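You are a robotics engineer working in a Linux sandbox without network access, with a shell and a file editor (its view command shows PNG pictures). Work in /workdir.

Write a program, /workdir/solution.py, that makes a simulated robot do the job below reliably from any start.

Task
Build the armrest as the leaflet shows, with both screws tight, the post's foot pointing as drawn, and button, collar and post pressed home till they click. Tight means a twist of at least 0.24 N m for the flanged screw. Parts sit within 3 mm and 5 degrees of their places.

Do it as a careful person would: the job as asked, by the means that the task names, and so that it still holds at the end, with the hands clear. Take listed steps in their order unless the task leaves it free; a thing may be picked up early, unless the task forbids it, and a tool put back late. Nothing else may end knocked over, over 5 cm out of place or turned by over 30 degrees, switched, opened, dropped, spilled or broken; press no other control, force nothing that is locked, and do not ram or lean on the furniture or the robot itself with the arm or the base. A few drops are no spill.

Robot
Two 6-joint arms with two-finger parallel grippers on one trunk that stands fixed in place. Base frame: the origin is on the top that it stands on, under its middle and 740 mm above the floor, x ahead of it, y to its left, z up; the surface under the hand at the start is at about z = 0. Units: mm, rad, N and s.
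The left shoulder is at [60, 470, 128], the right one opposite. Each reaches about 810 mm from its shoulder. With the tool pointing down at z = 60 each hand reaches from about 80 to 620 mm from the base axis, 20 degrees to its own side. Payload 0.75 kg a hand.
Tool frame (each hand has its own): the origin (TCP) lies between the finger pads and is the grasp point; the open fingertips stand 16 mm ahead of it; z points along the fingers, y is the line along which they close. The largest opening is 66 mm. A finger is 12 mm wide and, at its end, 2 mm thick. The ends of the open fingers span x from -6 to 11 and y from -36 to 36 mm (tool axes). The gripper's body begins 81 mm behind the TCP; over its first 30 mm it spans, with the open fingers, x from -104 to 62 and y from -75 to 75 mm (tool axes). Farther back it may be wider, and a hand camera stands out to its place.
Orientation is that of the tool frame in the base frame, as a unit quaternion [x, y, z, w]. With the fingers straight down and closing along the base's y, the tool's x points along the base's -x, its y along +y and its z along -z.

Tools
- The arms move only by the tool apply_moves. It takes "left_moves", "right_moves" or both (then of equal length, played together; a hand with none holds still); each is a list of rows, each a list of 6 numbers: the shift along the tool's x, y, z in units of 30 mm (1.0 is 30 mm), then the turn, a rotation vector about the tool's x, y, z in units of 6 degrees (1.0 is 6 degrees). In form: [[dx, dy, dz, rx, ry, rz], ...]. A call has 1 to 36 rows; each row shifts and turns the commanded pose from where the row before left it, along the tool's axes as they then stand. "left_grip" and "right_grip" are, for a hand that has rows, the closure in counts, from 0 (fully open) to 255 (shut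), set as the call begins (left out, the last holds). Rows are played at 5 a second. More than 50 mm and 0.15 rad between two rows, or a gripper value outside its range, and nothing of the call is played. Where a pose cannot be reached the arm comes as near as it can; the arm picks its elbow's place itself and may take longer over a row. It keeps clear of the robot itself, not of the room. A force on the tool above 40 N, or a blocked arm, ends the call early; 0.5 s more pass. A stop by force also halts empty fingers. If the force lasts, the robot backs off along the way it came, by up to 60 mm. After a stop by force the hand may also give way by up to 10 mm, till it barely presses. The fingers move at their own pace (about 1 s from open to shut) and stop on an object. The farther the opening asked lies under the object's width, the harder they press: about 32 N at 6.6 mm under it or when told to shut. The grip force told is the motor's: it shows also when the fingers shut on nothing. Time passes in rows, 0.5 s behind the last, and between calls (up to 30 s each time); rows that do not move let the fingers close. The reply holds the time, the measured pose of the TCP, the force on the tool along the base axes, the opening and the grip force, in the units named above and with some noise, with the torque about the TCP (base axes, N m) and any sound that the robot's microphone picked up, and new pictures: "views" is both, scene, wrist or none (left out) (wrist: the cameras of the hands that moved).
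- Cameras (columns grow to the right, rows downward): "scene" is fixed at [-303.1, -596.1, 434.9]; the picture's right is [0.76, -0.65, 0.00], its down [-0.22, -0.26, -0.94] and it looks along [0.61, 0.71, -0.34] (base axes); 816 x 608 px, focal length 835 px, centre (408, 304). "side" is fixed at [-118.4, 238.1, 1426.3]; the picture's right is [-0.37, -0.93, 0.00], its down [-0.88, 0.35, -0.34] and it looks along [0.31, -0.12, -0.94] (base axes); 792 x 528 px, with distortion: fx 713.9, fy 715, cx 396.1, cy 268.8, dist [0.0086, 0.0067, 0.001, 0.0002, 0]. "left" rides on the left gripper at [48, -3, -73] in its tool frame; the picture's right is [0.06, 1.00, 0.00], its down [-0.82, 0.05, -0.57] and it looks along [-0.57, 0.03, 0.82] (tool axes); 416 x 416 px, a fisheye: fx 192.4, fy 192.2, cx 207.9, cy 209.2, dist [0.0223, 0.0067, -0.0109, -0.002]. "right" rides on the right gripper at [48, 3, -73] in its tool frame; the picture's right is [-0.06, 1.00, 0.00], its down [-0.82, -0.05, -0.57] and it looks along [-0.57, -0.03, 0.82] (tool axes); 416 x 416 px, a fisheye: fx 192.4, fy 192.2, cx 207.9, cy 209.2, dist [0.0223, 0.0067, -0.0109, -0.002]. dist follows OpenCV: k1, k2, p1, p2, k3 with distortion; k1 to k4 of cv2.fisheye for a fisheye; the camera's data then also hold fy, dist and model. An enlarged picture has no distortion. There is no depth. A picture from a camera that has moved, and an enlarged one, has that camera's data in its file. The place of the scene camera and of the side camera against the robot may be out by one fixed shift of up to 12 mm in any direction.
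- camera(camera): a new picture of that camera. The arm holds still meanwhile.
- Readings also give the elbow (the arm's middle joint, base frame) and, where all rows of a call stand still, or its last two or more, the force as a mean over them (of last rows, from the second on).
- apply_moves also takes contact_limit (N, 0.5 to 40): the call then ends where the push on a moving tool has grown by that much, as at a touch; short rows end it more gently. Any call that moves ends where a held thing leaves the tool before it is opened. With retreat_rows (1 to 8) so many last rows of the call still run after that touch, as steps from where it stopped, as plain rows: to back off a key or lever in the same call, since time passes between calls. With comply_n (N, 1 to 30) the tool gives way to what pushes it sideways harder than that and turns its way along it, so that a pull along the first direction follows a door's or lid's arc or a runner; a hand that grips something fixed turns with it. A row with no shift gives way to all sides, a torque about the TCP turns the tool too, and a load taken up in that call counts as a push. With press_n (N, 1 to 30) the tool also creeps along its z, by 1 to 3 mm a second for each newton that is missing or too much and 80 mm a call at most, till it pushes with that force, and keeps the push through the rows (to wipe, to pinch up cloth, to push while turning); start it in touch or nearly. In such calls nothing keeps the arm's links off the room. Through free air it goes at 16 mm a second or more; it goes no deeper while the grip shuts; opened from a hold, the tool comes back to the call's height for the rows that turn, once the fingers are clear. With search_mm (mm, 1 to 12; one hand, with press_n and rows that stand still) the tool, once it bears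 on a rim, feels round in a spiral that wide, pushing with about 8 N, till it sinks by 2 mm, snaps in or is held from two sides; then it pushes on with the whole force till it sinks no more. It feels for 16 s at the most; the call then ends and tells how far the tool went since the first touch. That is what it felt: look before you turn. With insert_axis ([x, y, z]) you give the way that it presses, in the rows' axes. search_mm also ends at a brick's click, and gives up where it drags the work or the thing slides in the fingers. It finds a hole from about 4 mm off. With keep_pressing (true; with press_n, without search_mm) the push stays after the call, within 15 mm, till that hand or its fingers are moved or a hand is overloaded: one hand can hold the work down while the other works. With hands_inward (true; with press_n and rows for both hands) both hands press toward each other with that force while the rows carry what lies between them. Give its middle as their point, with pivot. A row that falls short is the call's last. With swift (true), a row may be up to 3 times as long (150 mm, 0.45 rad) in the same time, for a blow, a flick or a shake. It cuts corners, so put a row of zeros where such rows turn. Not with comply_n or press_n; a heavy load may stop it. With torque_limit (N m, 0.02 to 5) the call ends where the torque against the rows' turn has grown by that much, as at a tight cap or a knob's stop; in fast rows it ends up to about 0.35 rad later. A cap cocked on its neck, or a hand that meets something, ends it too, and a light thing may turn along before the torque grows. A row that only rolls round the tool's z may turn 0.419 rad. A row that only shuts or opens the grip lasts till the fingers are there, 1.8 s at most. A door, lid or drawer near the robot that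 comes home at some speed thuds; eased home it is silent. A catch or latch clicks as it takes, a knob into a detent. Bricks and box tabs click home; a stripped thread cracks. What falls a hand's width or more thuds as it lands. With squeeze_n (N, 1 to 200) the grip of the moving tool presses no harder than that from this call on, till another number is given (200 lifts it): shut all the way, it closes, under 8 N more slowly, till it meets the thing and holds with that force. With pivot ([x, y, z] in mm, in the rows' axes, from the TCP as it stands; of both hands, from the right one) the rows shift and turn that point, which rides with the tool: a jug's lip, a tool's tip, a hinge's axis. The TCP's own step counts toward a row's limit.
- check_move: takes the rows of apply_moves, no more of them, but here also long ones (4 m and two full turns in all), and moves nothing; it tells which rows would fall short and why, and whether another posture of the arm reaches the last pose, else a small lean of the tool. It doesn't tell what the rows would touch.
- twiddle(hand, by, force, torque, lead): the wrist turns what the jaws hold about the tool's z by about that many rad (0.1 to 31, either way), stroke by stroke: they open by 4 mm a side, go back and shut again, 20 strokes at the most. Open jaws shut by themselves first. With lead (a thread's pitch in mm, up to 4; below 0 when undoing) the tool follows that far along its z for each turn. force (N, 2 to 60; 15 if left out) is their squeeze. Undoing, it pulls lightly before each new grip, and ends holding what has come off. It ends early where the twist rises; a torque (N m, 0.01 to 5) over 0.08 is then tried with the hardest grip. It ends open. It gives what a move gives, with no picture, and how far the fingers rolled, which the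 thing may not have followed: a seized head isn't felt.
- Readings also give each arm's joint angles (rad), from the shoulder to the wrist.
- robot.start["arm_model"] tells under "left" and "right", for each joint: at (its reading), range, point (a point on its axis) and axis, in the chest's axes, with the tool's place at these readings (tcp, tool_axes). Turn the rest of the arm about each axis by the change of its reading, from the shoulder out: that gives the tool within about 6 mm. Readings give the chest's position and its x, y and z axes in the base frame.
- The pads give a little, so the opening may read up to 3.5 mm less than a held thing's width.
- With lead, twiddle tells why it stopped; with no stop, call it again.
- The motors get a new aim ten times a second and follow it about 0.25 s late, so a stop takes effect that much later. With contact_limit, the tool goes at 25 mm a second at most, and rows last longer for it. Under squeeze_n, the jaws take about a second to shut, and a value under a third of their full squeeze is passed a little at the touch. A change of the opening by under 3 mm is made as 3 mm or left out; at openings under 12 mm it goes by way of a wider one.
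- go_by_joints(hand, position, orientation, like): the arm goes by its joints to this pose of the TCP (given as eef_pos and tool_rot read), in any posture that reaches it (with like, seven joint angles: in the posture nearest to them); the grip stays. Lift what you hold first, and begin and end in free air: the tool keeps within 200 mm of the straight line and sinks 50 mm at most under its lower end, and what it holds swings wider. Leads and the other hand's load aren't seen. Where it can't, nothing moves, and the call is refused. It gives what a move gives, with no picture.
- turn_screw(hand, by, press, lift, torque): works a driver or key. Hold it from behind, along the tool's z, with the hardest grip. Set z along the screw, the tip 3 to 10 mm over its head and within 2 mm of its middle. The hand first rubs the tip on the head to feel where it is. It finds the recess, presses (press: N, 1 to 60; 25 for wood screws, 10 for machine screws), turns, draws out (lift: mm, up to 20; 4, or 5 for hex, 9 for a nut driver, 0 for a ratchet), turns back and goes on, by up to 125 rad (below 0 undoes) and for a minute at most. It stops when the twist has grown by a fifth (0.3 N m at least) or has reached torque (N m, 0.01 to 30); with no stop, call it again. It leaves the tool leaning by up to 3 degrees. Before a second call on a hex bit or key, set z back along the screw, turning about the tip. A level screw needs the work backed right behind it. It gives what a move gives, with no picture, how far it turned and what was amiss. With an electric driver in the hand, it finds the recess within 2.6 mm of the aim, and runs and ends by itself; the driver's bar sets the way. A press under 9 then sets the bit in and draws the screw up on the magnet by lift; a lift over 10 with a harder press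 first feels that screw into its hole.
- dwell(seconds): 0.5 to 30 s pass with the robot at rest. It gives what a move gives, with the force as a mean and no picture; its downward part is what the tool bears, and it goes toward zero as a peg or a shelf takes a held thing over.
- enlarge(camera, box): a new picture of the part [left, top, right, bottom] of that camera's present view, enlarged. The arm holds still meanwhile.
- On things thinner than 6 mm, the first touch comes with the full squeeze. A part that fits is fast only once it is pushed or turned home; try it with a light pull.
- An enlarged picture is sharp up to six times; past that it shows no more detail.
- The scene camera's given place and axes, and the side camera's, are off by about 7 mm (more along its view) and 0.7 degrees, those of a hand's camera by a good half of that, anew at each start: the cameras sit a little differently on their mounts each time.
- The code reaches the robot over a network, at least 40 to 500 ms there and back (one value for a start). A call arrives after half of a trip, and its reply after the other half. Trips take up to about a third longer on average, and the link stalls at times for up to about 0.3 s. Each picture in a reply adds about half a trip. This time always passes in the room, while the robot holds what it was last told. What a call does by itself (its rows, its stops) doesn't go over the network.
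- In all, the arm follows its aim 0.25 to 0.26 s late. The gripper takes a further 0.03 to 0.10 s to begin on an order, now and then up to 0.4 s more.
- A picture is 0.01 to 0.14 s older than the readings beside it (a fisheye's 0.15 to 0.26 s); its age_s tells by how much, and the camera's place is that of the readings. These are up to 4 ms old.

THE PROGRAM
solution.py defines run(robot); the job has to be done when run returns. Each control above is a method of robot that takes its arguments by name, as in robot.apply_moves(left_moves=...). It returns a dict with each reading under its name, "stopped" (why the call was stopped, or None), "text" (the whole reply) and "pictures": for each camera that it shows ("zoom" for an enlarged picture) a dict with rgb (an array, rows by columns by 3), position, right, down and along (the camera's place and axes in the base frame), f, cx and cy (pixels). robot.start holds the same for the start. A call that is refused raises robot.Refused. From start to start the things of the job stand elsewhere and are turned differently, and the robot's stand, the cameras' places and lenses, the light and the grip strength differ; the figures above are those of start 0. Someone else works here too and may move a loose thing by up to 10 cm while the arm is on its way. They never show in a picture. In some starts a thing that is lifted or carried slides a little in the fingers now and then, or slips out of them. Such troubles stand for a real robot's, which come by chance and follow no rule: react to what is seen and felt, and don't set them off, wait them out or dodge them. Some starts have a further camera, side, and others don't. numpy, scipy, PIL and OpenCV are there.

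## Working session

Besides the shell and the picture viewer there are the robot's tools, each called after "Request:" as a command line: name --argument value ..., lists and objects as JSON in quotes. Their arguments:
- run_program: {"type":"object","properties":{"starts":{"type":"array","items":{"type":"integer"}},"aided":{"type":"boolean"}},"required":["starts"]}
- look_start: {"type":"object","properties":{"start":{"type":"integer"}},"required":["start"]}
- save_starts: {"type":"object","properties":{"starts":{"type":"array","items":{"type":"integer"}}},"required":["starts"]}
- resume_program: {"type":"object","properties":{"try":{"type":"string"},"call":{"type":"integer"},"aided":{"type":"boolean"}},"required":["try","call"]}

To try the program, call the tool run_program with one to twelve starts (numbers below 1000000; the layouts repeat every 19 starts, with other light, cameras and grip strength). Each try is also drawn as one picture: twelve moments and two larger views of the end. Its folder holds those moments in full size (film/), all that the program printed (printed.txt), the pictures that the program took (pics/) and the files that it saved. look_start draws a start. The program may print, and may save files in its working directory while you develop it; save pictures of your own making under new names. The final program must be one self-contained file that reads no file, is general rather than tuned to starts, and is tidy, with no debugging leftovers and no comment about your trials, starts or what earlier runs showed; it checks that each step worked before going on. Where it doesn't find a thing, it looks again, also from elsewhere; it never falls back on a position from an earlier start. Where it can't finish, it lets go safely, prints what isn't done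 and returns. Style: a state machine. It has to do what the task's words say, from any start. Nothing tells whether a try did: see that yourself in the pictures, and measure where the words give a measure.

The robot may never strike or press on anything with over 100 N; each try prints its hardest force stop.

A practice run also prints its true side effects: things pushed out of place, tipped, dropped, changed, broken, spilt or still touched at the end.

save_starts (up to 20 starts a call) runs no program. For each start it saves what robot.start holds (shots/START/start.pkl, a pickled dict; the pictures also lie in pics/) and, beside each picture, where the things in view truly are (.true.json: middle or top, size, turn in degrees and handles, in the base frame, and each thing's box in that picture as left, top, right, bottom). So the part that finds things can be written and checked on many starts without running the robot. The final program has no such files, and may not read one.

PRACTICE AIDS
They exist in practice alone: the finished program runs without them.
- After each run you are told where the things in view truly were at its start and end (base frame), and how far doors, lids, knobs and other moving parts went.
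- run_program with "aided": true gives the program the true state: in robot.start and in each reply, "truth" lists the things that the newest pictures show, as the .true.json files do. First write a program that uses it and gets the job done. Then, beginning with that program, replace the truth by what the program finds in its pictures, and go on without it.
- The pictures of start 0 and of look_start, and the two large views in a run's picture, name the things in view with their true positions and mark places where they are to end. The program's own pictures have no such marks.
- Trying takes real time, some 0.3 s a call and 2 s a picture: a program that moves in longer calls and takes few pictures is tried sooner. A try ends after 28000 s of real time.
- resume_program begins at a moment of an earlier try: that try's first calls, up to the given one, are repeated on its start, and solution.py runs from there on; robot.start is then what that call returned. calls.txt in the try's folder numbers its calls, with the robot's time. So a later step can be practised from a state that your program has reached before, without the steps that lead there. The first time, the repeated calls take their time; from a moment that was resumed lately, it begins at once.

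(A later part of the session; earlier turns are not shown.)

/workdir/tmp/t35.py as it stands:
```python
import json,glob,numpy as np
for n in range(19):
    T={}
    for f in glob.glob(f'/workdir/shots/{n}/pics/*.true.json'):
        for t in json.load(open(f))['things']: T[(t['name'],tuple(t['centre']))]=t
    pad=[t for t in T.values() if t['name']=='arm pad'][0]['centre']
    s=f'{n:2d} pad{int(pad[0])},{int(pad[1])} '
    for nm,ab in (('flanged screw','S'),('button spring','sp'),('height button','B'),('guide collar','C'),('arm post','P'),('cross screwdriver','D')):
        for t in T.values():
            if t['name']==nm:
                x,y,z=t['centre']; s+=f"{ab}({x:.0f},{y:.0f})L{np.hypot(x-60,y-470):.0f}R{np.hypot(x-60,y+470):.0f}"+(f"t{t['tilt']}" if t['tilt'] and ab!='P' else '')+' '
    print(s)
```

```bash
cd /workdir; cat dev/m_work.py dev/m_find.py dev/aid.py dev/sv.py dev/fake.py
```

```text
from m_skill import *


# ---------------------------------------------------------------------------
# Fitting: setting a held part into its place, pressing it home, turning screws
# ---------------------------------------------------------------------------
class Seat:
    """Where a part goes, in the frame of the thing that takes it.

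    Its underside meets that thing at height `mouth`, with `play` to spare all round."""

    def __init__(self, base, T, mouth, play, focus):
        self.base, self.local, self.mouth, self.play, self.focus = base, T, mouth, play, focus

    @property
    def T(self):
        return self.base.T @ self.local

    def at(self, height):
        """The part's pose with its underside at this height over the mouth."""
        return self.T @ pose((0, 0, self.mouth + height - self.local[2, 3]))

    @property
    def depth(self):
        return self.mouth - self.local[2, 3]


class Fitter(Handler):
    def refit(self, hand, thing, slack=1.5):
        """Measures a fitted part in the hand's present pictures."""
        fit = self.match(hand, thing, thing.T, spread((slack, slack, 0.1), (0.05, 0.05, slack / 3)), 12)
        self.note("refit", hand, thing, fit)
        if fit.share > 0.45:
            thing.T = fit.T
        return fit

    def study(self, hand, seat, jig):
        """Sees the held part and its seat in one picture."""
        spot = ((seat.at(0)[:3, 3] + apply(hand.T @ hand.hold, hand.held.kind.middle)) / 2, seat.focus)
        if jig:
            self.look(hand, (seat.at(0)[:3, 3], 120), spot)
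        else:
            hand.pause()
            hand.picture(*spot)
        self.refit(hand, seat.base)
        if self.measure_hold(hand).share < 0.35:
            raise Trouble(f"the {hand.held.kind.name} does not sit in the fingers as it should")

    def enter(self, hand, seat, depth):
        """Lines the held part up and lowers it by `depth` into the mouth of its seat."""
        self.study(hand, seat, jig=True)
        for attempt in range(6):
            T, point = self.tool_for(hand, seat.at(0)), hand.hold[:3, 3]
            if attempt == 0:
                hand.move(hand.over(T, point, 6), 6)
            hand.settle(T, point, seat.play, 1.5, height=5, within=2)
            if attempt == 0:
                self.study(hand, seat, jig=False)
                T, point = self.tool_for(hand, seat.at(0)), hand.hold[:3, 3]
                error = hand.settle(T, point, seat.play, 1.5, height=5, within=2.5)
                self.note("settled", hand, error)
            left = hand.lower(seat.at(-depth)[2, 3], point)
            self.note("lowered", hand, left, hand.force, gap(hand.T @ hand.hold, nearest_twin(hand.held.kind, seat.at(0), hand.T @ hand.hold)) * vec(1, 1, 1, 57, 57, 57))
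            if left < depth - 3:
                return
            self.study(hand, seat, jig=False)
            self.feel_depth(hand, seat.at(-0.4)[2, 3])
            hand.step_joints(hand.sunk(-4, point) - hand.q, free=False)
        raise Trouble(f"the {hand.held.kind.name} does not go in")

    def feel_depth(self, hand, height):
        """A touch tells how far along the camera's line of sight the held part is."""
        place = hand.T @ hand.hold
        sight = unit(place[:3, 3] - (hand.T @ hand.mount)[:3, 3])
        hand.hold = inv(hand.T) @ shifted(place, sight * np.clip(height - place[2, 3], -3, 3) / min(sight[2], -0.5))

    def slide(self, hand, seat, short=0.0):
        """Takes the held part straight down till it is `short` of its seat or meets resistance."""
        start = hand.T
        left = (start @ hand.hold)[2, 3] - seat.T[2, 3] - short
        for travel in np.linspace(0, left, math.ceil(max(left, 0) / 12) + 1)[1:]:
            hand.move(shifted(start, -travel * EZ), 4, free=False)
            self.note("slid", hand, (hand.T @ hand.hold)[2, 3], hand.force)
            if hand.force[2] > 12:
                break
from m_cell import *


# ---------------------------------------------------------------------------
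# Finding things by their colours and outlines
# ---------------------------------------------------------------------------
def tints(view):
    """Per pixel, on a log scale: red against blue, green against both, and brightness."""
    red, green, blue = np.log(view.smooth + 8).transpose(2, 0, 1)
    return np.dstack([red - blue, green - (red + blue) / 2, (red + green + blue) / 3])


def level_grid(xs, ys, height):
    return np.stack(np.meshgrid(xs, ys, [height], indexing="ij"), -1)[:, :, 0].astype(float)


def find_jig(view, shape):
    """The jig as one picture shows it, found by the blue pad in its cradle."""
    grid = level_grid(np.arange(100, 600, 4), np.arange(-350, 400, 4), PAD_TOP - 3)
    pixels = view.project(grid)
    tint, shown = sample(tints(view), pixels), view.shows(pixels)
    if shown.sum() < 500:
        return Fit(np.eye(4))
    bench = np.percentile(tint[shown], 60, axis=0)
    warm, bright = tint[..., 0] - bench[0], tint[..., 2] - bench[2]
    votes = np.float32(shown * (1.0 * (warm < -0.62) * (bright > -0.7) - 0.5 * (warm > -0.2)))
    offsets, best = level_grid(np.arange(-140, 141, 4), np.arange(-140, 141, 4), 0), (0.0, None)
    for yaw in range(-30, 31, 3):
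        inside = np.all(np.abs(offsets @ about(EZ, yaw)) < (43, 118, 1), -1)
        score = cv2.filter2D(votes, -1, np.float32(inside / inside.sum()), borderType=cv2.BORDER_CONSTANT)
        if score.max() > best[0]:
            best = (score.max(), pose(grid.reshape(-1, 3)[score.argmax()] * (1, 1, 0), about(EZ, yaw)))
    if best[0] < 0.2:
        return Fit(np.eye(4))
    fits = []
    for turn in (-4, 0, 4):
        start = best[1] @ pose(R=about(EZ, turn))
        start = search_shape(view, shape, start, 20, turns=range(-4, 5, 2))[1]
        fits.append(fit_shape([view], shape, start, spread(15, 2), reach=(6, 4, 3, 2)))
    return max(fits, key=lambda fit: fit.share - 0.3 * fit.rms)


def ramp(values, low, high):
    return np.clip((values - low) / (high - low), 0, 1).astype(np.float32)


class Sight:
    """A hand's picture at half size, sorted by colour against the bench round about."""

    def __init__(self, view):
        self.view, self.eye = view, view.T[:3, 3]
        self.rays = view.rays(np.stack(np.meshgrid(np.arange(0, view.width, 2), np.arange(0, view.height, 2)), -1))
        self.valid = view.valid[::2, ::2] > 0
        self.floor = self.eye + self.rays * (self.eye[2] / np.maximum(-self.rays[..., 2:], 1e-3))
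        self.depth = np.full(self.valid.shape, np.inf)      # how far off the nearest known thing is
        self.claimed = np.zeros_like(self.valid)            # where a known part's colour is to be expected
        self.maps = {}

    def sort(self, low, high):
        """Works out the colours, given the corners of the bench."""
        self.within = np.all((self.floor[..., :2] > low) & (self.floor[..., :2] < high), -1)
        tint, bench = tints(self.view)[::2, ::2], self.valid & self.within & np.isinf(self.depth)
        bench = bench if bench.sum() > 200 else np.ones_like(bench)
        usual = np.percentile(tint[bench], 60, axis=0)
        plain = np.float32(bench & np.all(np.abs(tint - usual) < (0.17, 0.06, 0.45), -1))[..., None]
        blurred = cv2.GaussianBlur(np.dstack([tint * plain, plain]), (0, 0), 14)
        warm, green, bright = (tint - (blurred[..., :3] + 0.02 * usual) / (blurred[..., 3:] + 0.02)).transpose(2, 0, 1)
        grey = ramp(-warm, 0.08, 0.19) * ramp(warm + 0.1 * bright, -0.72, -0.58) * ramp(-green, -0.2, -0.12)
        dark = np.maximum(ramp(-bright, 0.7, 0.95) * ramp(-warm, -0.3, -0.15), grey * ramp(-bright, 0.15, 0.4))
        self.maps = {"grey": grey, "dark": np.maximum(dark, 0.4 * grey), "black": np.maximum(dark, 0.7 * grey),
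                     "pale": grey * ramp(bright, -0.65, -0.35), "white": grey * ramp(bright, 0.0, 0.2),
                     "orange": ramp(warm, 0.32, 0.48) * ramp(-green, -0.19, -0.13),
                     "yellow": ramp(warm, 0.05, 0.2) * ramp(green, 0.11, 0.19)}
        self.maps["bench"] = 1 - np.max([grey, dark, ramp(np.abs(warm), 0.35, 0.5), ramp(np.abs(green), 0.11, 0.19)], 0)

    def distances(self, shape, T, grow=0.0):
        """How far off the shape is at each pixel."""
        eye, rays = apply(inv(T), self.eye), self.rays @ T[:3, :3]
        middle, radius = shape.ball()
        near = rays @ (middle - eye) > math.sqrt(max((middle - eye) @ (middle - eye) - (radius + grow) ** 2, 0))
        near |= np.linalg.norm(middle - eye) < radius + grow
        found = np.full(near.shape, np.inf)
        found[near] = shape.entry(eye, rays[near], grow)
        return found

    def explain(self, shape, T, claim=None):
        """Takes in a known thing; its colour counts for nothing else, or only that of `claim`."""
        self.depth = np.minimum(self.depth, self.distances(shape, T, -1.0))
        self.claimed |= np.isfinite(self.distances(claim or shape, T, 3.0))

    def patches(self):
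        """The middles and areas of the patches on the bench that nothing known explains."""
        far = np.linalg.norm(self.floor - self.eye, axis=2)
        strange = (1 - self.maps["bench"]) * (self.valid & self.within & ~self.claimed & (far < 560))
        labels, count = ndimage.label(strange > 0.3, np.ones((3, 3)))
        found = []
        for k in range(1, count + 1):
            chosen = labels == k
            area = (strange[chosen] * (2 * far[chosen] / self.view.f) ** 2).sum()
            middle = np.average(self.floor[chosen], 0, strange[chosen])
            found.append((middle + (self.eye - middle) * 10 / self.eye[2], area))
        return [(middle, area) for middle, area in found if area > 30]

    def read(self, colour, points):
        """How much of a colour there is at each point, and how much that reading counts."""
        pixels = self.view.project(points)
        col, row = np.clip(np.rint(pixels / 2), 0, len(self.valid) - 1).astype(int).T
        far = np.linalg.norm(points - self.eye, axis=1)
        weight = self.view.shows(pixels, 0) * (far < self.depth[row, col] + 6) * np.minimum(1, (350 / far) ** 2)
        return self.maps[colour][row, col], weight * np.where(self.claimed[row, col], 0.15, 1)

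    def overlap(self, kind, T):
        """Pixels of the part's colour that it covers, pixels that it covers, and pixels of its colour beside it."""
        colour = np.max([self.maps[name] for name in kind.marks], 0) * (self.valid & ~self.claimed)
        distances = self.distances(kind.shape, T)
        covered = np.isfinite(distances) & (distances < self.depth + 6) & self.valid & ~self.claimed
        beside = np.isfinite(self.distances(kind.shape, T, 9)) & ~covered
        return vec(colour[covered].sum(), covered.sum(), colour[beside].sum())


def agreement(sights, kind, T):
    """How well a thing's outline and the patch of its colour agree, from 0 to 1."""
    hit, covered, beside = sum(sight.overlap(kind, T) for sight in sights)
    return hit / (covered + beside + 5)


def likeness(sights, marks, axes, origins):
    """How well a thing's marks have their colours, for one set of axes at many places."""
    total, count = 0.0, 0
    for colour, points in marks.items():
        spots = (origins[:, None] + points @ axes.T).reshape(-1, 3)
        value, weight = np.array([sight.read(colour, spots) for sight in sights]).transpose(1, 0, 2)
        total += (((value * weight).sum(0) + 0.04) / (weight.sum(0) + 0.1)).reshape(len(origins), -1).sum(1)
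        count += len(points)
    return total / count


def propose(sights, kind, rest, places, yaws):
    """The likeliest poses of a thing that rests in this way on one of these places."""
    colour, points = next(iter(kind.marks.items()))
    anchor, few = points[0], {name: marks[1::3] for name, marks in kind.marks.items()}
    places = places + apply(rest, anchor)[2] * EZ
    places = places[np.argsort(-likeness(sights, {colour: np.zeros((1, 3))}, np.eye(3), places))[:1500]]
    found = []
    for yaw in [0] if kind.round and abs(rest[2, 2]) > 0.99 else yaws:
        R = about(EZ, yaw) @ rest[:3, :3]
        origins = places - R @ anchor
        origins = origins[np.argsort(-likeness(sights, few, R, origins))[:150]]
        scores = likeness(sights, kind.marks, R, origins)
        top = origins[scores.argmax()]
        alike = (scores > scores.max() - 0.02) & (np.linalg.norm((origins - top) * (1, 1, 50), axis=1) < 0.3 * kind.radius + 3)
        found.append((scores.max(), pose(origins[alike].mean(0), R)))
    kept = []
    for score, T in sorted(found, key=lambda option: -option[0]):
        if score > 0.35 and all(apart(T @ twin, other)[1] > 18 for other in kept for twin in kind.twins[:1 if kind.round else 4]):
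            kept.append(T)
    return kept[:6]


def recognise(sights, kind, places, screens, yaws=range(0, 360, 10)):
    """For each way that a thing can rest, the pose that suits the pictures best, with its score."""
    views, fits = [sight.view for sight in sights], []
    prior = spread((8, 8, 12), (6, 6, 8)) if kind is POST else spread((8, 8, 1.5), (1.5, 1.5, 12))
    for rest in kind.rests:
        options = [(agreement(sights, kind, T), T) for T in propose(sights, kind, rest, places, yaws)]
        options = [T for value, T in sorted(options, key=lambda option: -option[0])[:3] if value > 0.2]
        tried = [fit_shape(views, kind.shape, T, prior, screens, (9, 6, 4, 2.5)) for T in options]
        for fit in tried:
            fit.score = fit.share * min(1, fit.count / 40) + agreement(sights, kind, fit.T)
        fits.append(max(tried, key=lambda fit: fit.score, default=Fit(rest)))
    return fits


def footings(shape, T, middle, half, step):
    """Places round a point where a small part could rest: on the bench, or on top of a fixed shape."""
    span = np.arange(-half, half + 1, step)
    grid = level_grid(middle[0] + span, middle[1] + span, 0)
    eye = middle + 1e5 * EZ
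    rays = (grid.reshape(-1, 3) - eye) @ T[:3, :3]
    tops = np.maximum(eye[2] * (1 - shape.entry(apply(inv(T), eye), rays, 0)), 0).round().reshape(grid.shape[:2])
    size = int(20 / step) | 1
    return np.concatenate([grid[ndimage.maximum_filter(tops == top, size)] + top * EZ for top in np.unique(tops)])
from m_work import *
import pickle, os, copy
from util import overlay, tile
np.set_printoptions(linewidth=200,suppress=True,precision=2)
DEG=vec(1,1,1,57.3,57.3,57.3)
def tr(robot,name): return [t for t in robot.start['truth'] if t['name']==name]
class Rec:
    """dev wrapper: logs every call"""
    def __init__(s,robot,n=0):
        s.r=robot; s.log=[('start',{},robot.start)]; s.Refused=robot.Refused; s.start=robot.start; s.n=n; s.time=0; s.last=robot.start
    def __getattr__(s,name):
        def f(**k):
            r=getattr(s.r,name)(**k); s.log.append((name,k,r)); s.n+=1
            if 'time_s' in r: s.time=r['time_s']; s.last=r
            if r.get('stopped') or name not in('apply_moves','camera','enlarge','go_by_joints') or any(x in k for x in('press_n','torque_limit')) or any(w in r['text'].lower() for w in('sound','click','heard','microph','thud','crack')):
                lines=[l for l in r['text'].split('\n') if not l.startswith(('left_','right_','chest','time_s','left j','right j'))]
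                print(f'  [{s.n} {name}]',r.get('stopped'),' | '.join(lines)[:420])
            return r
        return f
    def save(s): pickle.dump(s.log,open('log.pkl','wb'))
class Dev:
    shots=0
    def note(s,tag,hand=None,*a):
        head=f'{s.robot.n} {s.robot.time:.0f}s {tag} {hand.side[0] if hand else ""}'
        if a and isinstance(a[-1],Fit):
            thing,f=a; s.shots+=1
            print(head,thing.kind.name,'share %.2f n %d rms %.2f'%(f.share,f.count,f.rms),'moved',gap(f.T,s.where(thing))*DEG,'p',f.p,f'#{s.shots}')
            V=sorted(hand.views,key=lambda v:v.f)
            items=[(thing.kind.shape,f.T)]+[(sh,T) for sh,T,g in s.screens(thing)]
            tile([overlay(v,items) for v in V],len(V),f'n{s.shots:03d}_{tag}.png')
        else: print(head,*[np.round(x,2) if isinstance(x,(np.ndarray,float)) else x for x in a])
    def checkpoint(s,tag=''):
        r=s.robot; s.robot=None
        pickle.dump(s,open(f'ck_{r.n}.pkl','wb')); s.robot=r; print('checkpoint',r.n,tag)
class DevHandler(Dev,Fitter): pass
def restore(robot,path):
    c=pickle.load(open(path,'rb')); c.robot=Rec(robot,int(path.split('_')[-1][:-4]))
    c.jig_shape,c.wall_shape=jig_shape(),wall_shape()
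    for t in c.things:
        if t.kind.name=='driver': t.kind=DRIVER; t.T=pose(t.T[:3,3]+15.5*EZ,t.T[:3,:3])@pose((100.5,0,0),about(EY,-90))
        t.kind=KINDS.get(t.kind.name,STAND)
    for h in c.hands:
        if not hasattr(h,'adrift'): h.adrift=True
        if not hasattr(h,'readings'): h.readings=list(robot.start[h.side+'_joint angles']) if h.side+'_joint angles' in robot.start else None
    return c
NAMES={'backing plate':PLATE,'arm sleeve':SLEEVE,'button spring':SPRING,'flanged screw':SCREW,'height button':BUTTON,'guide collar':COLLAR,'arm post':POST}
def driver_pose(t): return pose((*t['centre'][:2],15.5),about(EZ,t['yaw']))@pose((100.5,0,0),about(EY,-90))
KINDS={k.name:k for k in (BUSH,PLATE,SLEEVE,SCREW,SPRING,BUTTON,COLLAR,POST,DRIVER,LEAFLET,STAND)}
def things_from_truth(truth,post=None):
    out=[Thing(STAND,np.eye(4))]
    for t in truth:
        c=vec(*t['centre']); R=about(EZ,t['yaw'])
        if t['name']=='leaflet': out.append(Thing(LEAFLET,pose((c[0],c[1],0),about(EZ,t['yaw']+90))@pose((-96.5,0,0))))
        elif t['name']=='cross screwdriver': out.append(Thing(DRIVER,driver_pose(t)))
        elif t['name']=='arm post':
            R=about(EZ,post[0])@about(EY,post[1]); out.append(Thing(POST,pose(c-R@POST.middle,R)))
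        elif t['name'] in NAMES: out.append(Thing(NAMES[t['name']],pose((c[0],c[1],t['foot_top_z'][0]),R)))
    return out
def warm_up(c):
    L,R=c.hands
    def goq(h,T):
        q=h.joints_for(T); return h.glide(list(np.linspace(h.q,q,13)[1:]))
    goq(L,c.PARKED['left'])
    for h,sg in ((R,-1),(L,1)):
        for i,(dx,dy,z,yaw,tilt) in enumerate(((-40,110,200,20,0),(-150,150,190,-30,10),(-60,90,150,80,10))):
            T=pose(apply(c.jig,(dx,sg*dy,z))); hd=heading(T[:3,3]-h.chain.shoulder)
            T[:3,:3]=about(about(EZ,hd)@EY,-tilt)@about(EZ,-sg*yaw)@DOWN
            if h.joints_for(T) is None: continue
            goq(h,T)
            if i==0: h.pause(); f=h.calibrate_mount(); print('mount',round(f.share,2),gap(f.T,np.eye(4))*DEG)
            f=c.look(h,(apply(c.jig,(-30,sg*30,10)),150)); print('jig',round(f.share,2))
        if h is R: c.park(R)
"""loading survey data"""
from aid import *
from util import *
def survey(run):
    d=pickle.load(open(glob.glob(f'/workdir/runs/{run}/survey.pkl')[0],'rb'))
    for s in d['data']:
        for v in s['views']+[x[1] for x in s['shots']]: v.smooth=cv2.GaussianBlur(v.rgb.astype(np.float32),(0,0),0.7)
    return d
RUNS=sorted(p.split('/')[-2] for p in glob.glob('/workdir/runs/03[45]*/survey.pkl'))
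def paint(c):
    m=c.maps; im=np.full(c.valid.shape+(3,),(60,90,60.))
    im[~c.bench]=(30,30,80)
    for k,col in (('pale',(170,170,170)),('white',(255,255,255)),('dark',(0,0,0)),('orange',(255,110,0)),('yellow',(255,255,0))):
        im=im*(1-m[k][...,None])+vec(*col)*m[k][...,None]
    im[~c.valid]=(90,0,0)
    return im.astype(np.uint8)
def fixtures(d):
    return [(jig_shape(),d['jig']),(STAND.shape,np.eye(4))]+[(t.kind.shape,d['M']@t.T) for t in things_from_truth([t for t in d['truth'] if t['name']=='leaflet'])[1:]]
def sight(v,d,leaflet=True):
    s=Sight(v)
    for k,(sh,T) in enumerate(fixtures(d)[:3 if leaflet else 2]): s.explain(sh,T,None if k else jig_spots_shape())
    s.sort((50,-500),d['jig'][:2,3]+(330 if leaflet else 140,560))
    return s
def paint2(c):
    m=c.maps; im=np.full(c.valid.shape+(3,),(60,90,60.))
    for k,col in (('grey',(255,255,255)),('orange',(255,110,0)),('yellow',(255,255,0))):
        im=im*(1-m[k][...,None])+vec(*col)*m[k][...,None]
    im[~c.valid]=(90,0,0); im[c.claimed]*=(.5,.5,1)
    return cv2.resize(im.astype(np.uint8),None,fx=2,fy=2)
"""dry run of planning only"""
from aid import *
class FakeRobot:
    Refused=Exception
    def __init__(s,n):
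        import json,glob
        s.start=pickle.load(open(f'/workdir/shots/{n}/start.pkl','rb')); seen={}
        for f in glob.glob(f'/workdir/shots/{n}/pics/*.true.json'):
            for t in json.load(open(f))['things']: seen[(t['name'],tuple(t['centre']))]=t
        s.start['truth']=list(seen.values())
```

```bash
cd /workdir; cat runs/031_start0/solution.py; echo ------; cat runs/012_start0/solution.py; echo ------; cat runs/021_start0/solution.py; echo -----; cat runs/029_start0/solution.py; echo; cat runs/032_start0/solution.py
```

```text
import sys; sys.path.insert(0,'/workdir/dev')
from aid import *
def run(robot):
    c=restore(robot,'/workdir/runs/030_start0/ck_179.pkl'); b=c.robot
    get=lambda k:[t for t in c.things if t.kind is k]
    def truth(n): print('   truth',[(t['name'],t['centre'],t['yaw'],t['tilt'],t['foot_top_z']) for t in b.log[-1][2].get('truth',[]) if t['name'] in n])
    try:
        sl=get(SLEEVE)[0]; N=('guide collar','arm post','arm sleeve')
        for kind,seat,depth in ((COLLAR,Seat(sl,pose((0,0,92)),TOWER_TOP,.7,55),4),(POST,Seat(get(COLLAR)[0],pose((0,0,-85)),17,1.2,55),8)):
            th=get(kind)[0]
            if kind is POST: seat.base.T=nearest_twin(COLLAR,seat.base.T,sl.T); print(seat.T[:3,1])
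            take,leave=c.direct_plan(th,[seat.at(-depth)@t for t in kind.twins],35); h=take.hand
            print('plan',h.side,take.grasp.tilt,take.grasp.width,take.cost,leave.cost,take.opening,leave.opening)
            c.pick(th,take); c.travel(h,leave.lifted); c.checkpoint('lifted')
            c.enter(h,seat,depth); truth(N); c.checkpoint('entered'); c.heard=[]
            c.slide(h,seat); point=h.hold[:3,3]; q=h.q.copy(); truth(N)
            for F in (4,8,12,16,20,24,28):
                if c.heard: break
                h.press(q,point,F); print(b.n,F,(h.T@h.hold)[:3,3],h.force,h.opening); truth(N)
            h.relax(); c.checkpoint('pressed')
            c.release(h,leave.opening); c.look(h,(th.middle,th.kind.radius+10)); f=c.match(h,th,th.T,spread((2,2,6),(3,3,1)),40); c.note('check',h,th,f); th.T=f.T
            truth(N); c.checkpoint(kind.name)
    finally: b.save()
------
import sys; sys.path.insert(0,'/workdir/dev')
from aid import *
def run(robot):
    c=restore(robot,'/workdir/runs/008_start0/ck_97.pkl'); b=c.robot; h=c.hands[1]
    def rel(tag):
        P=inv(c.jig)@h.T@h.hold; print(tag,b.n,'t',b.time,'tip',P[:3,3],'axis',P[:3,2],'F',h.force,'w',h.opening,b.last['right_wrist_torque'],'roll %.2f'%h.q[5])
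    def see():
        h.views=[]; c.look(h,(apply(c.jig,(0,-85,56)),26)); c.measure_hold(h); rel('seen')
    try:
        th=sorted([t for t in c.things if t.kind.name=='screw'],key=lambda t:t.T[1,3])[0]; th.kind=SCREW
        target=c.jig@pose((0,-84.5,50))
        take,leave=c.direct_plan(th,[target@t for t in SCREW.twins],30,SCREW_UPRIGHT)
        pl=Planner(c,h,th); opts=[s for s in (pl.stance(SCREW_UPRIGHT[0],shifted(target,-6*EZ)@t,plays=(4,)) for t in SCREW.twins) if s]
        print('rolls',sorted(round(s.q[5],2) for s in opts))
        leave=min((s for s in opts if s.q[5]>-1.6),key=lambda s:s.q[5])
        c.pick(th,take); h.pause(); h.picture(); h.picture(apply(h.T@h.hold,th.kind.middle),22); c.measure_hold(h); print('hold',h.hold[:3,3],h.hold[:3,2])
        leave.place=shifted(leave.place,6*EZ)
        c.hover(leave,9,[(apply(c.jig,(0,-40,45)),110),(apply(c.jig,(0,-85,58)),26)]); rel('hover')
        T=c.tool_for(h,target); point=h.hold[:3,3].copy()
        e=h.settle(T,point,0.7,2,height=5,within=2); rel('settled %.1f'%e)
        left=h.lower(44,point); rel('lowered'); see()
        c.checkpoint('lowered')
        for k in range(3):
            h.roll(1.0,0.25); rel('rolled')
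        see(); c.checkpoint('rolled')
    finally: b.save()
------
import sys; sys.path.insert(0,'/workdir/dev')
from aid import *
def run(robot):
    c=restore(robot,'/workdir/runs/018_start0/ck_246.pkl'); b=c.robot; h=c.hands[1]
    def rel(tag):
        P=inv(c.jig)@h.T; print(tag,b.n,'tips',apply(P,(0,0,16)),'F',h.force,'w',h.opening,b.last['right_wrist_torque'],'roll %.2f lag %.3f'%(h.q[5],h.aim[5]-h.q[5]),'sh %.0f'%(1e3*(h.aim-h.q-h.lead)[1]))
    def see():
        h.picture(apply(c.jig,(0,-85,56)),26)
        t=[(t['centre'],t['yaw'],t['foot_top_z']) for t in b.log[-1][2].get('truth',[]) if t['name']=='flanged screw' and t['centre'][0]<400]
        print('   truth',t)
    E=np.eye(6)
    def back(lo,depth=12,opening=18):
        up=h.aim.copy(); up[1]=h.sunk(-2.5,TIP)[1]+h.lead[1]-h.FRICTION[1]
        down=h.aim.copy(); down[1]=h.sunk(depth,TIP)[1]+h.lead[1]+h.FRICTION[1]; down[5]=lo
        n=math.ceil(abs(up[5]-lo)/0.41)
        h.send([h.aim,up]+[up+E[5]*(lo-up[5])*(k+1)/n for k in range(n)]+[down,down],opening=opening,free=False)
    try:
        for k in range(8):
            back(-1.45,12); rel('back'); h.pause(opening=0)
            tight=False
            for j in range(2):
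                h.roll(0.8); rel('step'); tight|=b.last['right_wrist_torque'][2]>0.16
            see()
            if tight: break
        c.checkpoint('snug')
        back(-1.0,12); rel('back'); h.pause(opening=0); rel('closed')
        for k in range(10):
            h.roll(0.02 if k<6 else 0.15); rel('step')
        see()
        back(-1.0,14,27); rel('back'); h.pause(opening=0); rel('closed')
        for k in range(10):
            h.roll(0.02 if k<6 else 0.1); rel('step')
        see()
    finally: b.save()
-----
import sys; sys.path.insert(0,'/workdir/dev')
from aid import *
def swing_joints(h,hold,point,heading0,phis):
    q=vec(math.radians(heading0),.4,1.4,math.pi/2,.9,math.pi/2); out=[]
    s=np.r_[.05,.05,.05,np.radians([2,2,.5])]
    for phi in phis:
        for _ in range(12):
            T=h.calibration.forward(q); D=T@hold; J=h.chain.jacobian(q+h.calibration.bend(q)); J[:3]+=cross(J[3:].T,D[:3,3]-T[:3,3]).T
            e=np.r_[point-D[:3,3],np.cross(D[:3,2],EZ)[:2],wrapped(math.radians(heading0+phi-heading(T[:3,2])))]
            A=np.r_[J/s[:,None],np.eye(6)[3:4]/.35]; r=np.r_[e/s,(math.pi/2-q[3])/.35]
            step=np.linalg.lstsq(A,r,rcond=None)[0]; q=q+step/max(1,np.abs(step).max()/.3)
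        out.append((q,np.linalg.norm(e[:3]),angle(D[:3,2],EZ)))
    return out
def run(robot):
    c=restore(robot,'/workdir/runs/025_start0/ck_304.pkl'); b=c.robot; h=c.hands[1]
    try:
        up=h.joints_for(shifted(h.T,200*EZ)); h.glide(list(np.linspace(h.q,up,8)[1:]),30)
        T=h.chain.forward(h.q)
        b.go_by_joints(hand='right',position=T[:3,3].tolist(),orientation=Rotation.from_matrix(T[:3,:3]).as_quat().tolist(),like=list(b.last['right_joint angles']))
        h.aim=h.q.copy(); h.lead=np.zeros(6); h.read(b.last)
        g=pinches((0,0,174),33.4,9,(-18,),(EY,),toward=-EX)[0]; p=vec(330,-120,120); hd=heading(p-h.chain.shoulder)
        P=swing_joints(h,inv(g.tool),p,hd,np.arange(50,-51,-5.)); Q=[x[0] for x in P]
        h.glide(list(np.linspace(h.q,Q[0],30)[1:]),28); print(h.q,Q[0],h.lead*1e3)
        for q in Q[1:]:
            h.send([q+h.lead],free=False); print(q,((h.aim-h.q)*1e3).round())
        for k in range(3):
            t=b.time; h.send([q+h.lead for q in (Q if k%2 else Q[::-1])[1:]],free=False); print(b.time-t,h.q,((h.aim-h.q)*1e3).round())
        t=b.time; h.glide(Q[1:],20); print(b.time-t,h.q,((h.aim-h.q)*1e3).round())
        t=b.time; h.glide(Q[::-1][1:],28); print(b.time-t,h.q,((h.aim-h.q)*1e3).round())
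    finally: b.save()

import sys; sys.path.insert(0,'/workdir/dev')
from aid import *
def run(robot):
    c=restore(robot,'/workdir/runs/031_start0/ck_206.pkl'); b=c.robot; h=c.hands[1]
    get=lambda k:[t for t in c.things if t.kind is k]
    def truth(n): print('   truth',[(t['name'],t['centre'],t['yaw'],t['tilt'],t['foot_top_z']) for t in b.log[-1][2].get('truth',[]) if t['name'] in n])
    try:
        sl=get(SLEEVE)[0]; N=('guide collar','arm sleeve'); c.heard=[]
        seat=Seat(sl,pose((0,0,89)),TOWER_TOP,.7,55)
        c.slide(h,seat); point=h.hold[:3,3]
        for F in (8,8,12,16,20,24,27,30,33,35,35):
            if c.heard: break
            h.push(point,F); print(b.n,F,(h.T@h.hold)[:3,3],h.force,h.torque,h.opening,((h.aim-h.q-h.lead)*1e3).round())
        h.picture(); truth(N)
        h.relax()
    finally: b.save()
```

```bash
cd /workdir; cat tmp/t48.py; echo -----; cat tmp/t49.py; echo ----; python tmp/t35.py; cat dev/util.py; ls tmp | tail -30 | tr '\n' ' '
```

```text
import sys; sys.path.insert(0,'/workdir/dev')
from sv import *
K={'flanged screw':SCREW,'button spring':SPRING,'height button':BUTTON,'guide collar':COLLAR}
res=[]
for run in RUNS[int(sys.argv[1])::2]:
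    d=survey(run); J=d['jig']; M=d['M']; big=[(KINDS[n],T) for n,T in pickle.load(open(f'tmp/big_{run}.pkl','rb'))]
    screens=[(sh,t,-0.6) for sh,t in fixtures(d)]+[(k.shape,T,1) for k,T in big]
    for si,s in enumerate(d['data']):
        for ti,(t,v) in enumerate(s['shots']):
            p=apply(M,t['centre']); eye=v.T[:3,3]; off=angle(p-eye,v.T[:3,2]); far=np.linalg.norm(p-eye)
            px=np.linalg.svd(pixel_jacobian(v,p[None],p)[0,:,:3])[1][1]
            if px<1.2: continue
            S=sight(v,d)
            for k,T in big: S.explain(k.shape,T)
            t0=time.time(); places=footings(fixtures(d)[0][0],J,p,34,2); sc={}
            for kind in ((BUTTON,) if t['name']=='height button' else (SCREW,SPRING,COLLAR)):
                for i,f in enumerate(recognise([S],kind,places,screens,range(0,360,15))): sc[kind.name[:3]+str(i)]=(f,kind)
            order=sorted(sc,key=lambda n:-sc[n][0].score); f,kind=sc[order[0]]
            want=K[t['name']].name[:3]+str({0:0,6:1,9:1,18:2,1:0}.get(round(t['tilt']/10),0))
            e=apply(f.T,kind.middle)-p
            print('OK ' if want==order[0] else 'BAD',run[4:],si,ti,want,'px %.1f off %d'%(px,off),*['%s %.2f(%.2f)'%(n,sc[n][0].score,sc[n][0].share) for n in order[:3]],e.round(),'%.1fs'%(time.time()-t0),flush=True)
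            res.append((want==order[0],f'{run[9:]} {si} {ti} {want} {order[0]}',overlay(v,[(kind.shape,f.T)]),v.project(p),paint2(S)))
pickle.dump(res,open(f'tmp/small{sys.argv[1]}.pkl','wb'))
-----
import sys; sys.path.insert(0,'/workdir/dev')
from sv import *
K={'flanged screw':SCREW,'button spring':SPRING,'height button':BUTTON,'guide collar':COLLAR}
ims=[]
for run in RUNS:
    d=survey(run); J=d['jig']; M=d['M']; big=[(KINDS[n],T) for n,T in pickle.load(open(f'tmp/big_{run}.pkl','rb'))]
    true=[(t['name'],apply(M,t['centre'])) for t in d['truth'] if t['name'] in K]; hits=[[] for t in true]; false=[]
    for si,s in enumerate(d['data']):
        S=sight(s['views'][0],d)
        for k,T in big: S.explain(k.shape,T)
        im=s['views'][0].rgb.copy(); nf=0
        for p,a in S.patches():
            e=[np.linalg.norm((p-q)[:2]) for n,q in true]; i=np.argmin(e)
            if e[i]<(30 if 'collar' in true[i][0] else 14): hits[i].append(int(a))
            else: false.append(int(a)); cv2.circle(im,tuple(S.view.project(p).round().astype(int).tolist()),7,(255,0,0)); nf+=1
        if nf>=2: ims.append(im)
    print(run[4:],*[f'{n.split()[1][:3]}{h}' for (n,q),h in zip(true,hits)],'FALSE',false)
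tile(ims[::max(1,len(ims)//8)][:8],4,'tmp/m.png')
----
 0 pad345,35 S(470,62)L578R672 S(369,-191)L730R416 sp(269,114)L413R620 B(323,-183)L704R389 C(120,-142)L615R333 P(483,-111)L719R555 D(435,-284)L842R419 
 1 pad395,35 S(234,2)L499R503t180 S(237,-148)L643R367 sp(245,-217)L711R313 B(298,108)L433R625 C(487,-4)L638R632t10 P(519,18)L644R670 D(447,-292)L855R426 
 2 pad395,-15 S(517,106)L584R735 S(246,-75)L576R437 sp(217,-179)L668R331 B(283,-167)L675R376 C(174,-11)L494R473 P(496,-161)L767R534 D(360,-314)L839R338 
 3 pad395,35 S(366,-143)L685R448 S(238,-49)L549R457 sp(283,-184)L691R363 B(161,-61)L541R421 C(618,-181)L857R628 P(235,43)L461R542 D(293,-279)L784R301 
 4 pad295,-15 S(186,-55)L540R434 S(182,285)L222R765 sp(378,61)L518R619 B(127,-68)L542R408 C(200,-210)L694R295 P(383,-106)L660R487 D(229,-346)L833R210 
 5 pad395,-15 S(179,-163)L644R329 S(274,-255)L756R303 sp(256,92)L426R595 B(286,44)L482R561 C(530,-139)L769R575 P(530,-230)L843R528 D(334,-333)L848R306 
 6 pad395,-15 S(260,-254)L751R294 S(308,-79)L602R463t57 sp(536,-183)L808R556 B(253,-135)L635R387 C(523,-29)L681R639 P(450,-253)L821R446 D(375,-325)L855R347t1 
 7 pad395,-15 S(430,-167)L737R478 S(294,109)L430R624 sp(265,-142)L645R387 B(228,-52)L548R450 C(328,-210)L731R373 P(503,-185)L791R527 D(379,-355)L885R339 
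 8 pad395,-15 S(315,-45)L575R496 S(279,260)L303R762 sp(281,97)L434R609 B(316,4)L532R539 C(143,41)L437R518 P(270,-148)L653R384 D(379,-345)L875R343 
 9 pad345,85 S(454,152)L506R736 S(192,-148)L632R348 sp(481,67)L583R682 B(466,1)L620R622 C(141,-27)L504R450 P(403,-144)L703R473 D(325,-226)L745R360 
10 pad395,-15 S(289,65)L465R582 S(296,-73)L592R462 sp(274,-137)L644R396t90 B(526,70)L614R713 C(510,-116)L739R573 P(198,-41)L529R451 D(443,-296)L856R421 
11 pad395,-15 S(269,108)L418R615 S(466,-77)L681R565 sp(239,-140)L636R375 B(377,-181)L724R429 C(194,-204)L687R298 P(573,-335)L955R530 D(416,-344)L888R378 
12 pad395,-15 S(286,275)L298R779 S(469,-17)L636R610 sp(475,32)L603R651t90 B(541,-282)L893R516 C(124,-84)L558R391 P(473,-205)L791R491 D(316,-358)L867R279 
13 pad395,-15 S(198,-82)L569R412 S(526,23)L646R678 sp(196,-232)L715R274 B(376,-209)L749R410 C(494,-100)L716R570 P(501,-211)L811R511 D(284,-300)L802R281 
14 pad345,35 S(453,-28)L634R591 S(482,-91)L702R567 sp(180,134)L357R616 B(144,20)L458R497 C(469,63)L577R672 P(345,-182)L712R405 D(430,-302)L856R406 
15 pad395,35 S(171,-90)L571R396 S(412,-201)L758R443 sp(316,97)L452R622t90 B(352,-135)L672R444 C(153,61)L419R539 P(185,-189)L671R308 D(379,-281)L816R371 
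16 pad345,35 S(159,-22)L502R459 S(506,-44)L681R617 sp(277,-190)L695R354 B(498,-88)L709R581 C(443,-101)L688R532 P(433,23)L582R618 D(448,-235)L805R454 
17 pad345,35 S(268,136)L393R641 S(152,136)L346R613 sp(226,-84)L578R420 B(513,-217)L823R519 C(153,-214)L690R272 P(480,-63)L679R585 D(456,-301)L867R431 
18 pad395,-15 S(316,-246)L760R340 S(484,107)L558R716 sp(426,-206)L769R451 B(248,-135)L634R384 C(121,-143)L616R333 P(510,-82)L712R594 D(445,-321)L880R413 
import sys, pickle, json, glob
sys.path.insert(0,'/workdir/dev')
from m_vision import *
from PIL import Image, ImageDraw
def loadlog(run):
    return pickle.load(open(glob.glob(f'/workdir/runs/{run}*/log.pkl')[0],'rb'))
def loadpic(png):
    d=json.load(open(png[:-4]+'.json')); d['rgb']=np.array(Image.open(png).convert('RGB')); return d
def ortho(views,x0,x1,y0,y1,z,s=3,grid=10):
    xs=np.arange(x1,x0,-1/s); ys=np.arange(y1,y0,-1/s)
    P=np.stack(list(np.meshgrid(xs,ys,indexing='ij'))+[np.full((len(xs),len(ys)),float(z))],-1)
    out=np.zeros(P.shape[:2]+(3,),np.uint8)
    for v in views:
        u=v.project(P); m=v.shows(u); out[m]=sample(v.rgb,u)[m]
    if grid:
        for x in range(int(np.ceil(x0/grid))*grid,int(x1),grid):
            r=int(round((x1-x)*s)); out[r:r+1,::3]=(255,0,0) if x%50==0 else (0,0,0)
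            if x%20==0: cv2.putText(out,str(x),(0,r),0,0.35,(255,255,0))
        for y in range(int(np.ceil(y0/grid))*grid,int(y1),grid):
            r=int(round((y1-y)*s)); out[::3,r:r+1]=(255,0,0) if y%50==0 else (0,0,0)
            if y%20==0: cv2.putText(out,str(y),(r-8,10),0,0.35,(255,255,0))
    return out
def overlay(v,items,others=(),k=1,col=(0,255,0)):
    im=cv2.resize(v.rgb,None,fx=k,fy=k,interpolation=cv2.INTER_CUBIC)
    for sh,T in items:
        P=seen_edges(v,sh,T,[(s,t,-0.4) for s,t in items if s is not sh or t is not T]+list(others))[0]
        for u in v.project(apply(T,P)):
            cv2.circle(im,(int(round(((u[0]+.5)*k-.5)*16)),int(round(((u[1]+.5)*k-.5)*16))),10,col,-1,cv2.LINE_AA,4)
    return im
def tile(ims,cols,path):
    h=max(i.shape[0] for i in ims); w=max(i.shape[1] for i in ims); rows=(len(ims)+cols-1)//cols
    M=np.zeros((rows*h,cols*w,3),np.uint8)
    for k,i in enumerate(ims):
        if i.ndim==2: i=np.dstack([i]*3)
        M[k//cols*h:k//cols*h+i.shape[0],k%cols*w:k%cols*w+i.shape[1]]=i
    Image.fromarray(M).save(path)
t13.py t14.py t15.py t16.py t17.py t18.py t2.py t3.py t30.py t31.py t32.py t33.py t34.py t35.py t4.py t40.py t41.py t42.py t43.py t44.py t45.py t46.py t47.py t48.py t49.py t5.py t6.py t7.py t8.py t9.py 
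```

View /workdir/start0/pics/000_scene.png

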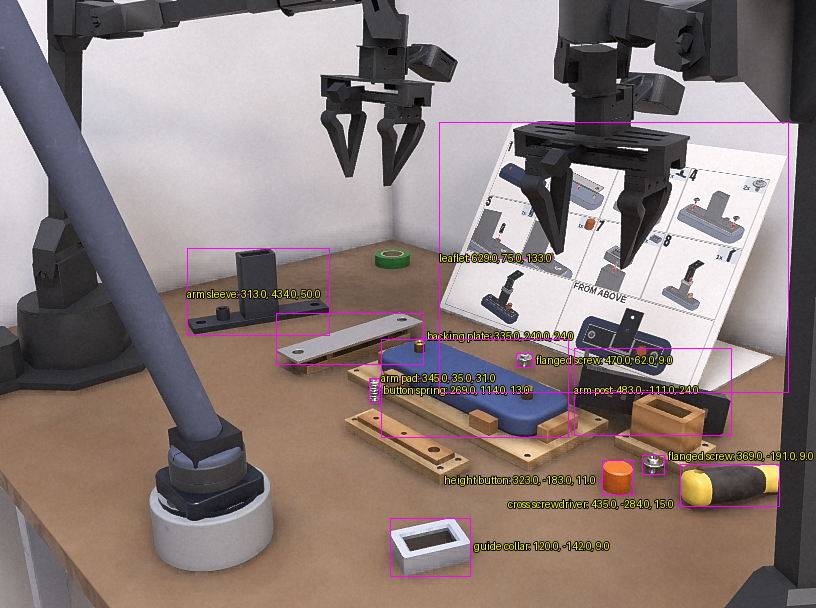

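```bash
cd /workdir; head -c 4500 runs/021_start0/printed.txt; echo; echo -----; cat runs/008_start0/solution.py | tail -32
```

```text
back 247 tips [  0.66 -84.21  52.29] F [-2.  -1.8  5.2] w 18.0 [-0.09, 0.1, 0.0] roll -1.48 lag 0.034 sh 36
step 249 tips [  0.62 -84.15  52.16] F [-6.4 -9.1  6.5] w 9.8 [0.07, -0.07, 0.08] roll -0.69 lag 0.045 sh 34
step 250 tips [  0.44 -83.86  52.08] F [-2.4 -3.2  7.2] w 9.5 [-0.18, 0.11, 0.09] roll 0.11 lag 0.044 sh 34
   truth [([346.0, -49.0, 47.0], -153.0, [38.0, 56.0])]
back 252 tips [  1.27 -84.06  51.9 ] F [-2.7 -4.5  6.1] w 18.5 [0.0, -0.02, -0.09] roll -1.48 lag 0.027 sh 37
step 254 tips [  0.99 -83.29  51.92] F [-3.3 -3.   6.1] w 9.8 [-0.09, -0.02, 0.13] roll -0.71 lag 0.059 sh 36
step 255 tips [  1.51 -83.16  52.03] F [-4.4 -7.   7.4] w 9.8 [0.07, -0.1, 0.11] roll 0.10 lag 0.052 sh 36
   truth [([346.0, -49.0, 47.0], -177.0, [38.0, 55.0])]
back 257 tips [  1.74 -84.36  51.84] F [-1.1 -2.4  8.8] w 17.8 [-0.08, 0.03, 0.02] roll -1.48 lag 0.027 sh 40
step 259 tips [  0.87 -82.51  51.92] F [0.4 0.3 9.5] w 9.8 [-0.11, 0.06, 0.11] roll -0.71 lag 0.057 sh 39
step 260 tips [  1.82 -82.82  51.87] F [ 0.6  0.2 10.3] w 9.8 [-0.05, 0.06, 0.14] roll 0.10 lag 0.052 sh 39
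   truth [([346.0, -49.0, 47.0], -177.0, [38.0, 55.0])]
back 262 tips [  1.06 -83.49  51.88] F [-1.1 -0.7  9.1] w 17.5 [-0.12, 0.09, 0.04] roll -1.48 lag 0.030 sh 41
step 264 tips [  0.82 -81.79  51.96] F [-1.7 -3.1  7.3] w 9.8 [0.03, -0.07, 0.13] roll -0.70 lag 0.052 sh 38
step 265 tips [  2.   -82.56  52.02] F [-1.9 -3.6  9.5] w 9.8 [0.07, -0.13, 0.09] roll 0.10 lag 0.052 sh 38
   truth [([346.0, -49.0, 47.0], -177.0, [38.0, 55.0])]
back 267 tips [  1.59 -83.77  51.96] F [-6.  -9.3  7.9] w 17.2 [0.17, -0.16, -0.04] roll -1.48 lag 0.030 sh 38
step 269 tips [  0.81 -81.54  51.89] F [-3.6 -5.3  6.3] w 9.8 [0.11, -0.11, 0.13] roll -0.70 lag 0.047 sh 38
step 270 tips [  1.96 -82.52  51.97] F [-0.5 -1.   9.5] w 9.8 [0.04, 0.0, 0.1] roll 0.10 lag 0.054 sh 38
   truth [([346.0, -49.0, 47.0], -177.0, [38.0, 55.0])]
back 272 tips [  1.38 -83.9   51.83] F [-4.3 -8.1 10.2] w 17.2 [0.06, -0.07, -0.05] roll -1.48 lag 0.028 sh 44
step 274 tips [  0.87 -81.76  51.97] F [-0.1  0.2  9.7] w 9.8 [-0.1, 0.07, 0.15] roll -0.70 lag 0.053 sh 40
step 275 tips [  1.52 -83.11  51.67] F [-3.1 -5.   8.7] w 9.8 [0.02, 0.02, 0.08] roll 0.10 lag 0.052 sh 40
   truth [([346.0, -49.0, 47.0], -177.0, [38.0, 55.0])]
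back 277 tips [  1.11 -83.64  51.68] F [-3.6 -5.9  7.5] w 17.5 [-0.04, -0.03, -0.02] roll -1.48 lag 0.028 sh 41
step 279 tips [  0.77 -81.56  51.86] F [ 2.   1.9 11.3] w 9.8 [-0.11, 0.09, 0.16] roll -0.71 lag 0.057 sh 38
step 280 tips [  2.26 -82.39  51.98] F [-2.4 -3.   8.8] w 9.8 [0.14, -0.07, 0.08] roll 0.10 lag 0.051 sh 38
   truth [([346.0, -49.0, 47.0], -177.0, [38.0, 55.0])]
back 282 tips [  1.23 -83.71  51.86] F [-4.9 -7.8  8.1] w 17.2 [0.21, -0.15, -0.07] roll -1.48 lag 0.030 sh 42
step 284 tips [  0.92 -81.98  51.97] F [ 0.1 -0.5  8.7] w 9.8 [-0.11, 0.11, 0.12] roll -0.70 lag 0.054 sh 40
step 285 tips [  1.69 -83.09  51.93] F [-2.2 -3.   8.5] w 9.8 [0.07, -0.07, 0.13] roll 0.09 lag 0.056 sh 40
   truth [([346.0, -49.0, 47.0], -177.0, [38.0, 55.0])]
checkpoint 286 snug
back 287 tips [  1.1  -84.03  52.  ] F [-5.  -6.3  8.4] w 17.5 [0.05, -0.12, -0.08] roll -1.02 lag 0.025 sh 43
closed 288 tips [  1.08 -83.84  52.04] F [-5.31 -8.1   8.63] w 9.5 [0.18, -0.18, -0.04] roll -1.03 lag 0.028 sh 39
step 289 tips [  0.96 -83.84  51.99] F [-1.8 -2.1 10.6] w 9.5 [-0.19, 0.06, 0.09] roll -1.02 lag 0.038 sh 39
step 290 tips [  0.96 -83.91  51.92] F [-0.6 -2.4 12.1] w 9.5 [-0.16, 0.06, 0.1] roll -1.00 lag 0.044 sh 39
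step 291 tips [  0.98 -83.82  51.82] F [-0.8 -1.4 13.2] w 9.5 [-0.19, 0.12, 0.13] roll -0.98 lag 0.043 sh 40
step 292 tips [  0.92 -83.74  51.76] F [-1.2 -2.3 12.1] w 9.5 [-0.2, 0.07, 0.11] roll -0.96 lag 0.043 sh 39
step 293 tips [  0.97 -83.68  51.97] F [-5.9 -8.7  9. ] w 9.5 [0.14, -0.24, 0.09] roll -0.94 lag 0.044 sh 38
step 294 tips [  0.9  -83.67  51.87] F [ 0.4  1.9 16.8] w 9.5 [-0.25, 0.03, 0.16] roll -0.92 lag 0.043 sh 39
step 295 tips [  0.79 -83.05  51.83] F [ 1.4  1.7 14.3] w 9.5 [-0.23, 0.02, 0.23] roll -0.78 lag 0.050 sh 39
step 296 tips [  0.84 -82.71  51.88] F [ 0.4 -1.3 10.4] w 9.8 [-0.14, -0.06, 0.12] roll -0.63 lag 0.047 sh 39
step 297 tips [  1.16 -82.65  52.02] F [-3.6 -5.3  8.4] w 9.5 [0.08, -0.16, 0.12] roll -0.47 lag 0.045 sh 39
step 298 tips [  1.24 -82.75  51.92] F [-0.2 -0.1  9.9] w 9.5 [0.01, -0.07, 0.16] roll -0.33 lag 0.053 sh 39
   truth [([346.0, -49.0, 47.0], -177.0, [38.0, 55.0])]
back 300 tips [  1.64 -83.51  51.07] F [ 0.7 -0.2 
-----
    h.pause(); h.picture(); h.picture(apply(h.T@h.hold,thing.kind.middle),thing.kind.radius+10); c.measure_hold(h)
    c.hover(leave,entry+6-release,spots)
    T=c.tool_for(h,shifted(target,(entry+2)*EZ)); h.move(T,4)
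    point=apply(h.hold,(0,0,0))
    e=h.settle(T,point,(0.6,0.6,2,0.8,0.8,0.4)); c.note('settled',h,e,gap(h.T@h.hold,T@h.hold)*DEG)
    return h,leave
def run(robot):
    b=Rec(robot); c=DevHandler(b); t0=time.time()
    try:
        p=tr(robot,'arm pad')[0]['centre']; c.jig=pose((p[0],p[1],0))
        c.things=things_from_truth(robot.start['truth'],(304,-88.5) if p[1]==35 else (278,-88.5))
        get=lambda k:[t for t in c.things if t.kind is k]
        warm_up(c); c.checkpoint('warm')
        for kind,z,entry in((PLATE,38,12),(SLEEVE,42,8)):
            th=get(kind)[0]; target=c.jig@pose((0,0,z),about(EZ,-90))
            h,leave=put(c,th,target,30,entry,3 if kind is PLATE else 0,[(apply(c.jig,(0,0,45)),125)])
            T=c.tool_for(h,shifted(target,(2 if kind is PLATE else -1)*EZ)); h.move(T,3,free=False); h.pause()
            c.note('down',h,gap(h.T@h.hold,T@h.hold)*DEG,h.force)
            c.release(h,leave.opening); th.T=target; c.inspect(h,th); th.T=target
            c.checkpoint(kind.name)
        screws=sorted(get(SCREW),key=lambda t:t.T[1,3])
        th=screws[0]; target=c.jig@pose((0,-85,50))
        h,leave=put(c,th,target,30,0,0,[(apply(c.jig,(0,-40,45)),110),(apply(c.jig,(0,-85,58)),26)],SCREW.grasps[:1])
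        c.checkpoint('screw over')
        T=c.tool_for(h,shifted(target,-3*EZ)); h.move(T,2,free=False); h.pause()
        c.note('down',h,gap(h.T@h.hold,T@h.hold)*DEG,h.force)
        c.look(h,(apply(c.jig,(0,-85,58)),26)); c.measure_hold(h); print(apply(inv(c.jig)@h.T@h.hold,(0,0,0)))
        c.checkpoint('screw down')
        r=c.call('twiddle',hand=h.side,by=6,lead=1.0); print(r['text']); h.views=[]
        c.look(h,(apply(c.jig,(0,-85,58)),26)); c.measure_hold(h); print(apply(inv(c.jig)@h.T@h.hold,(0,0,0)))
    finally:
        print('real',time.time()-t0); b.save()
```

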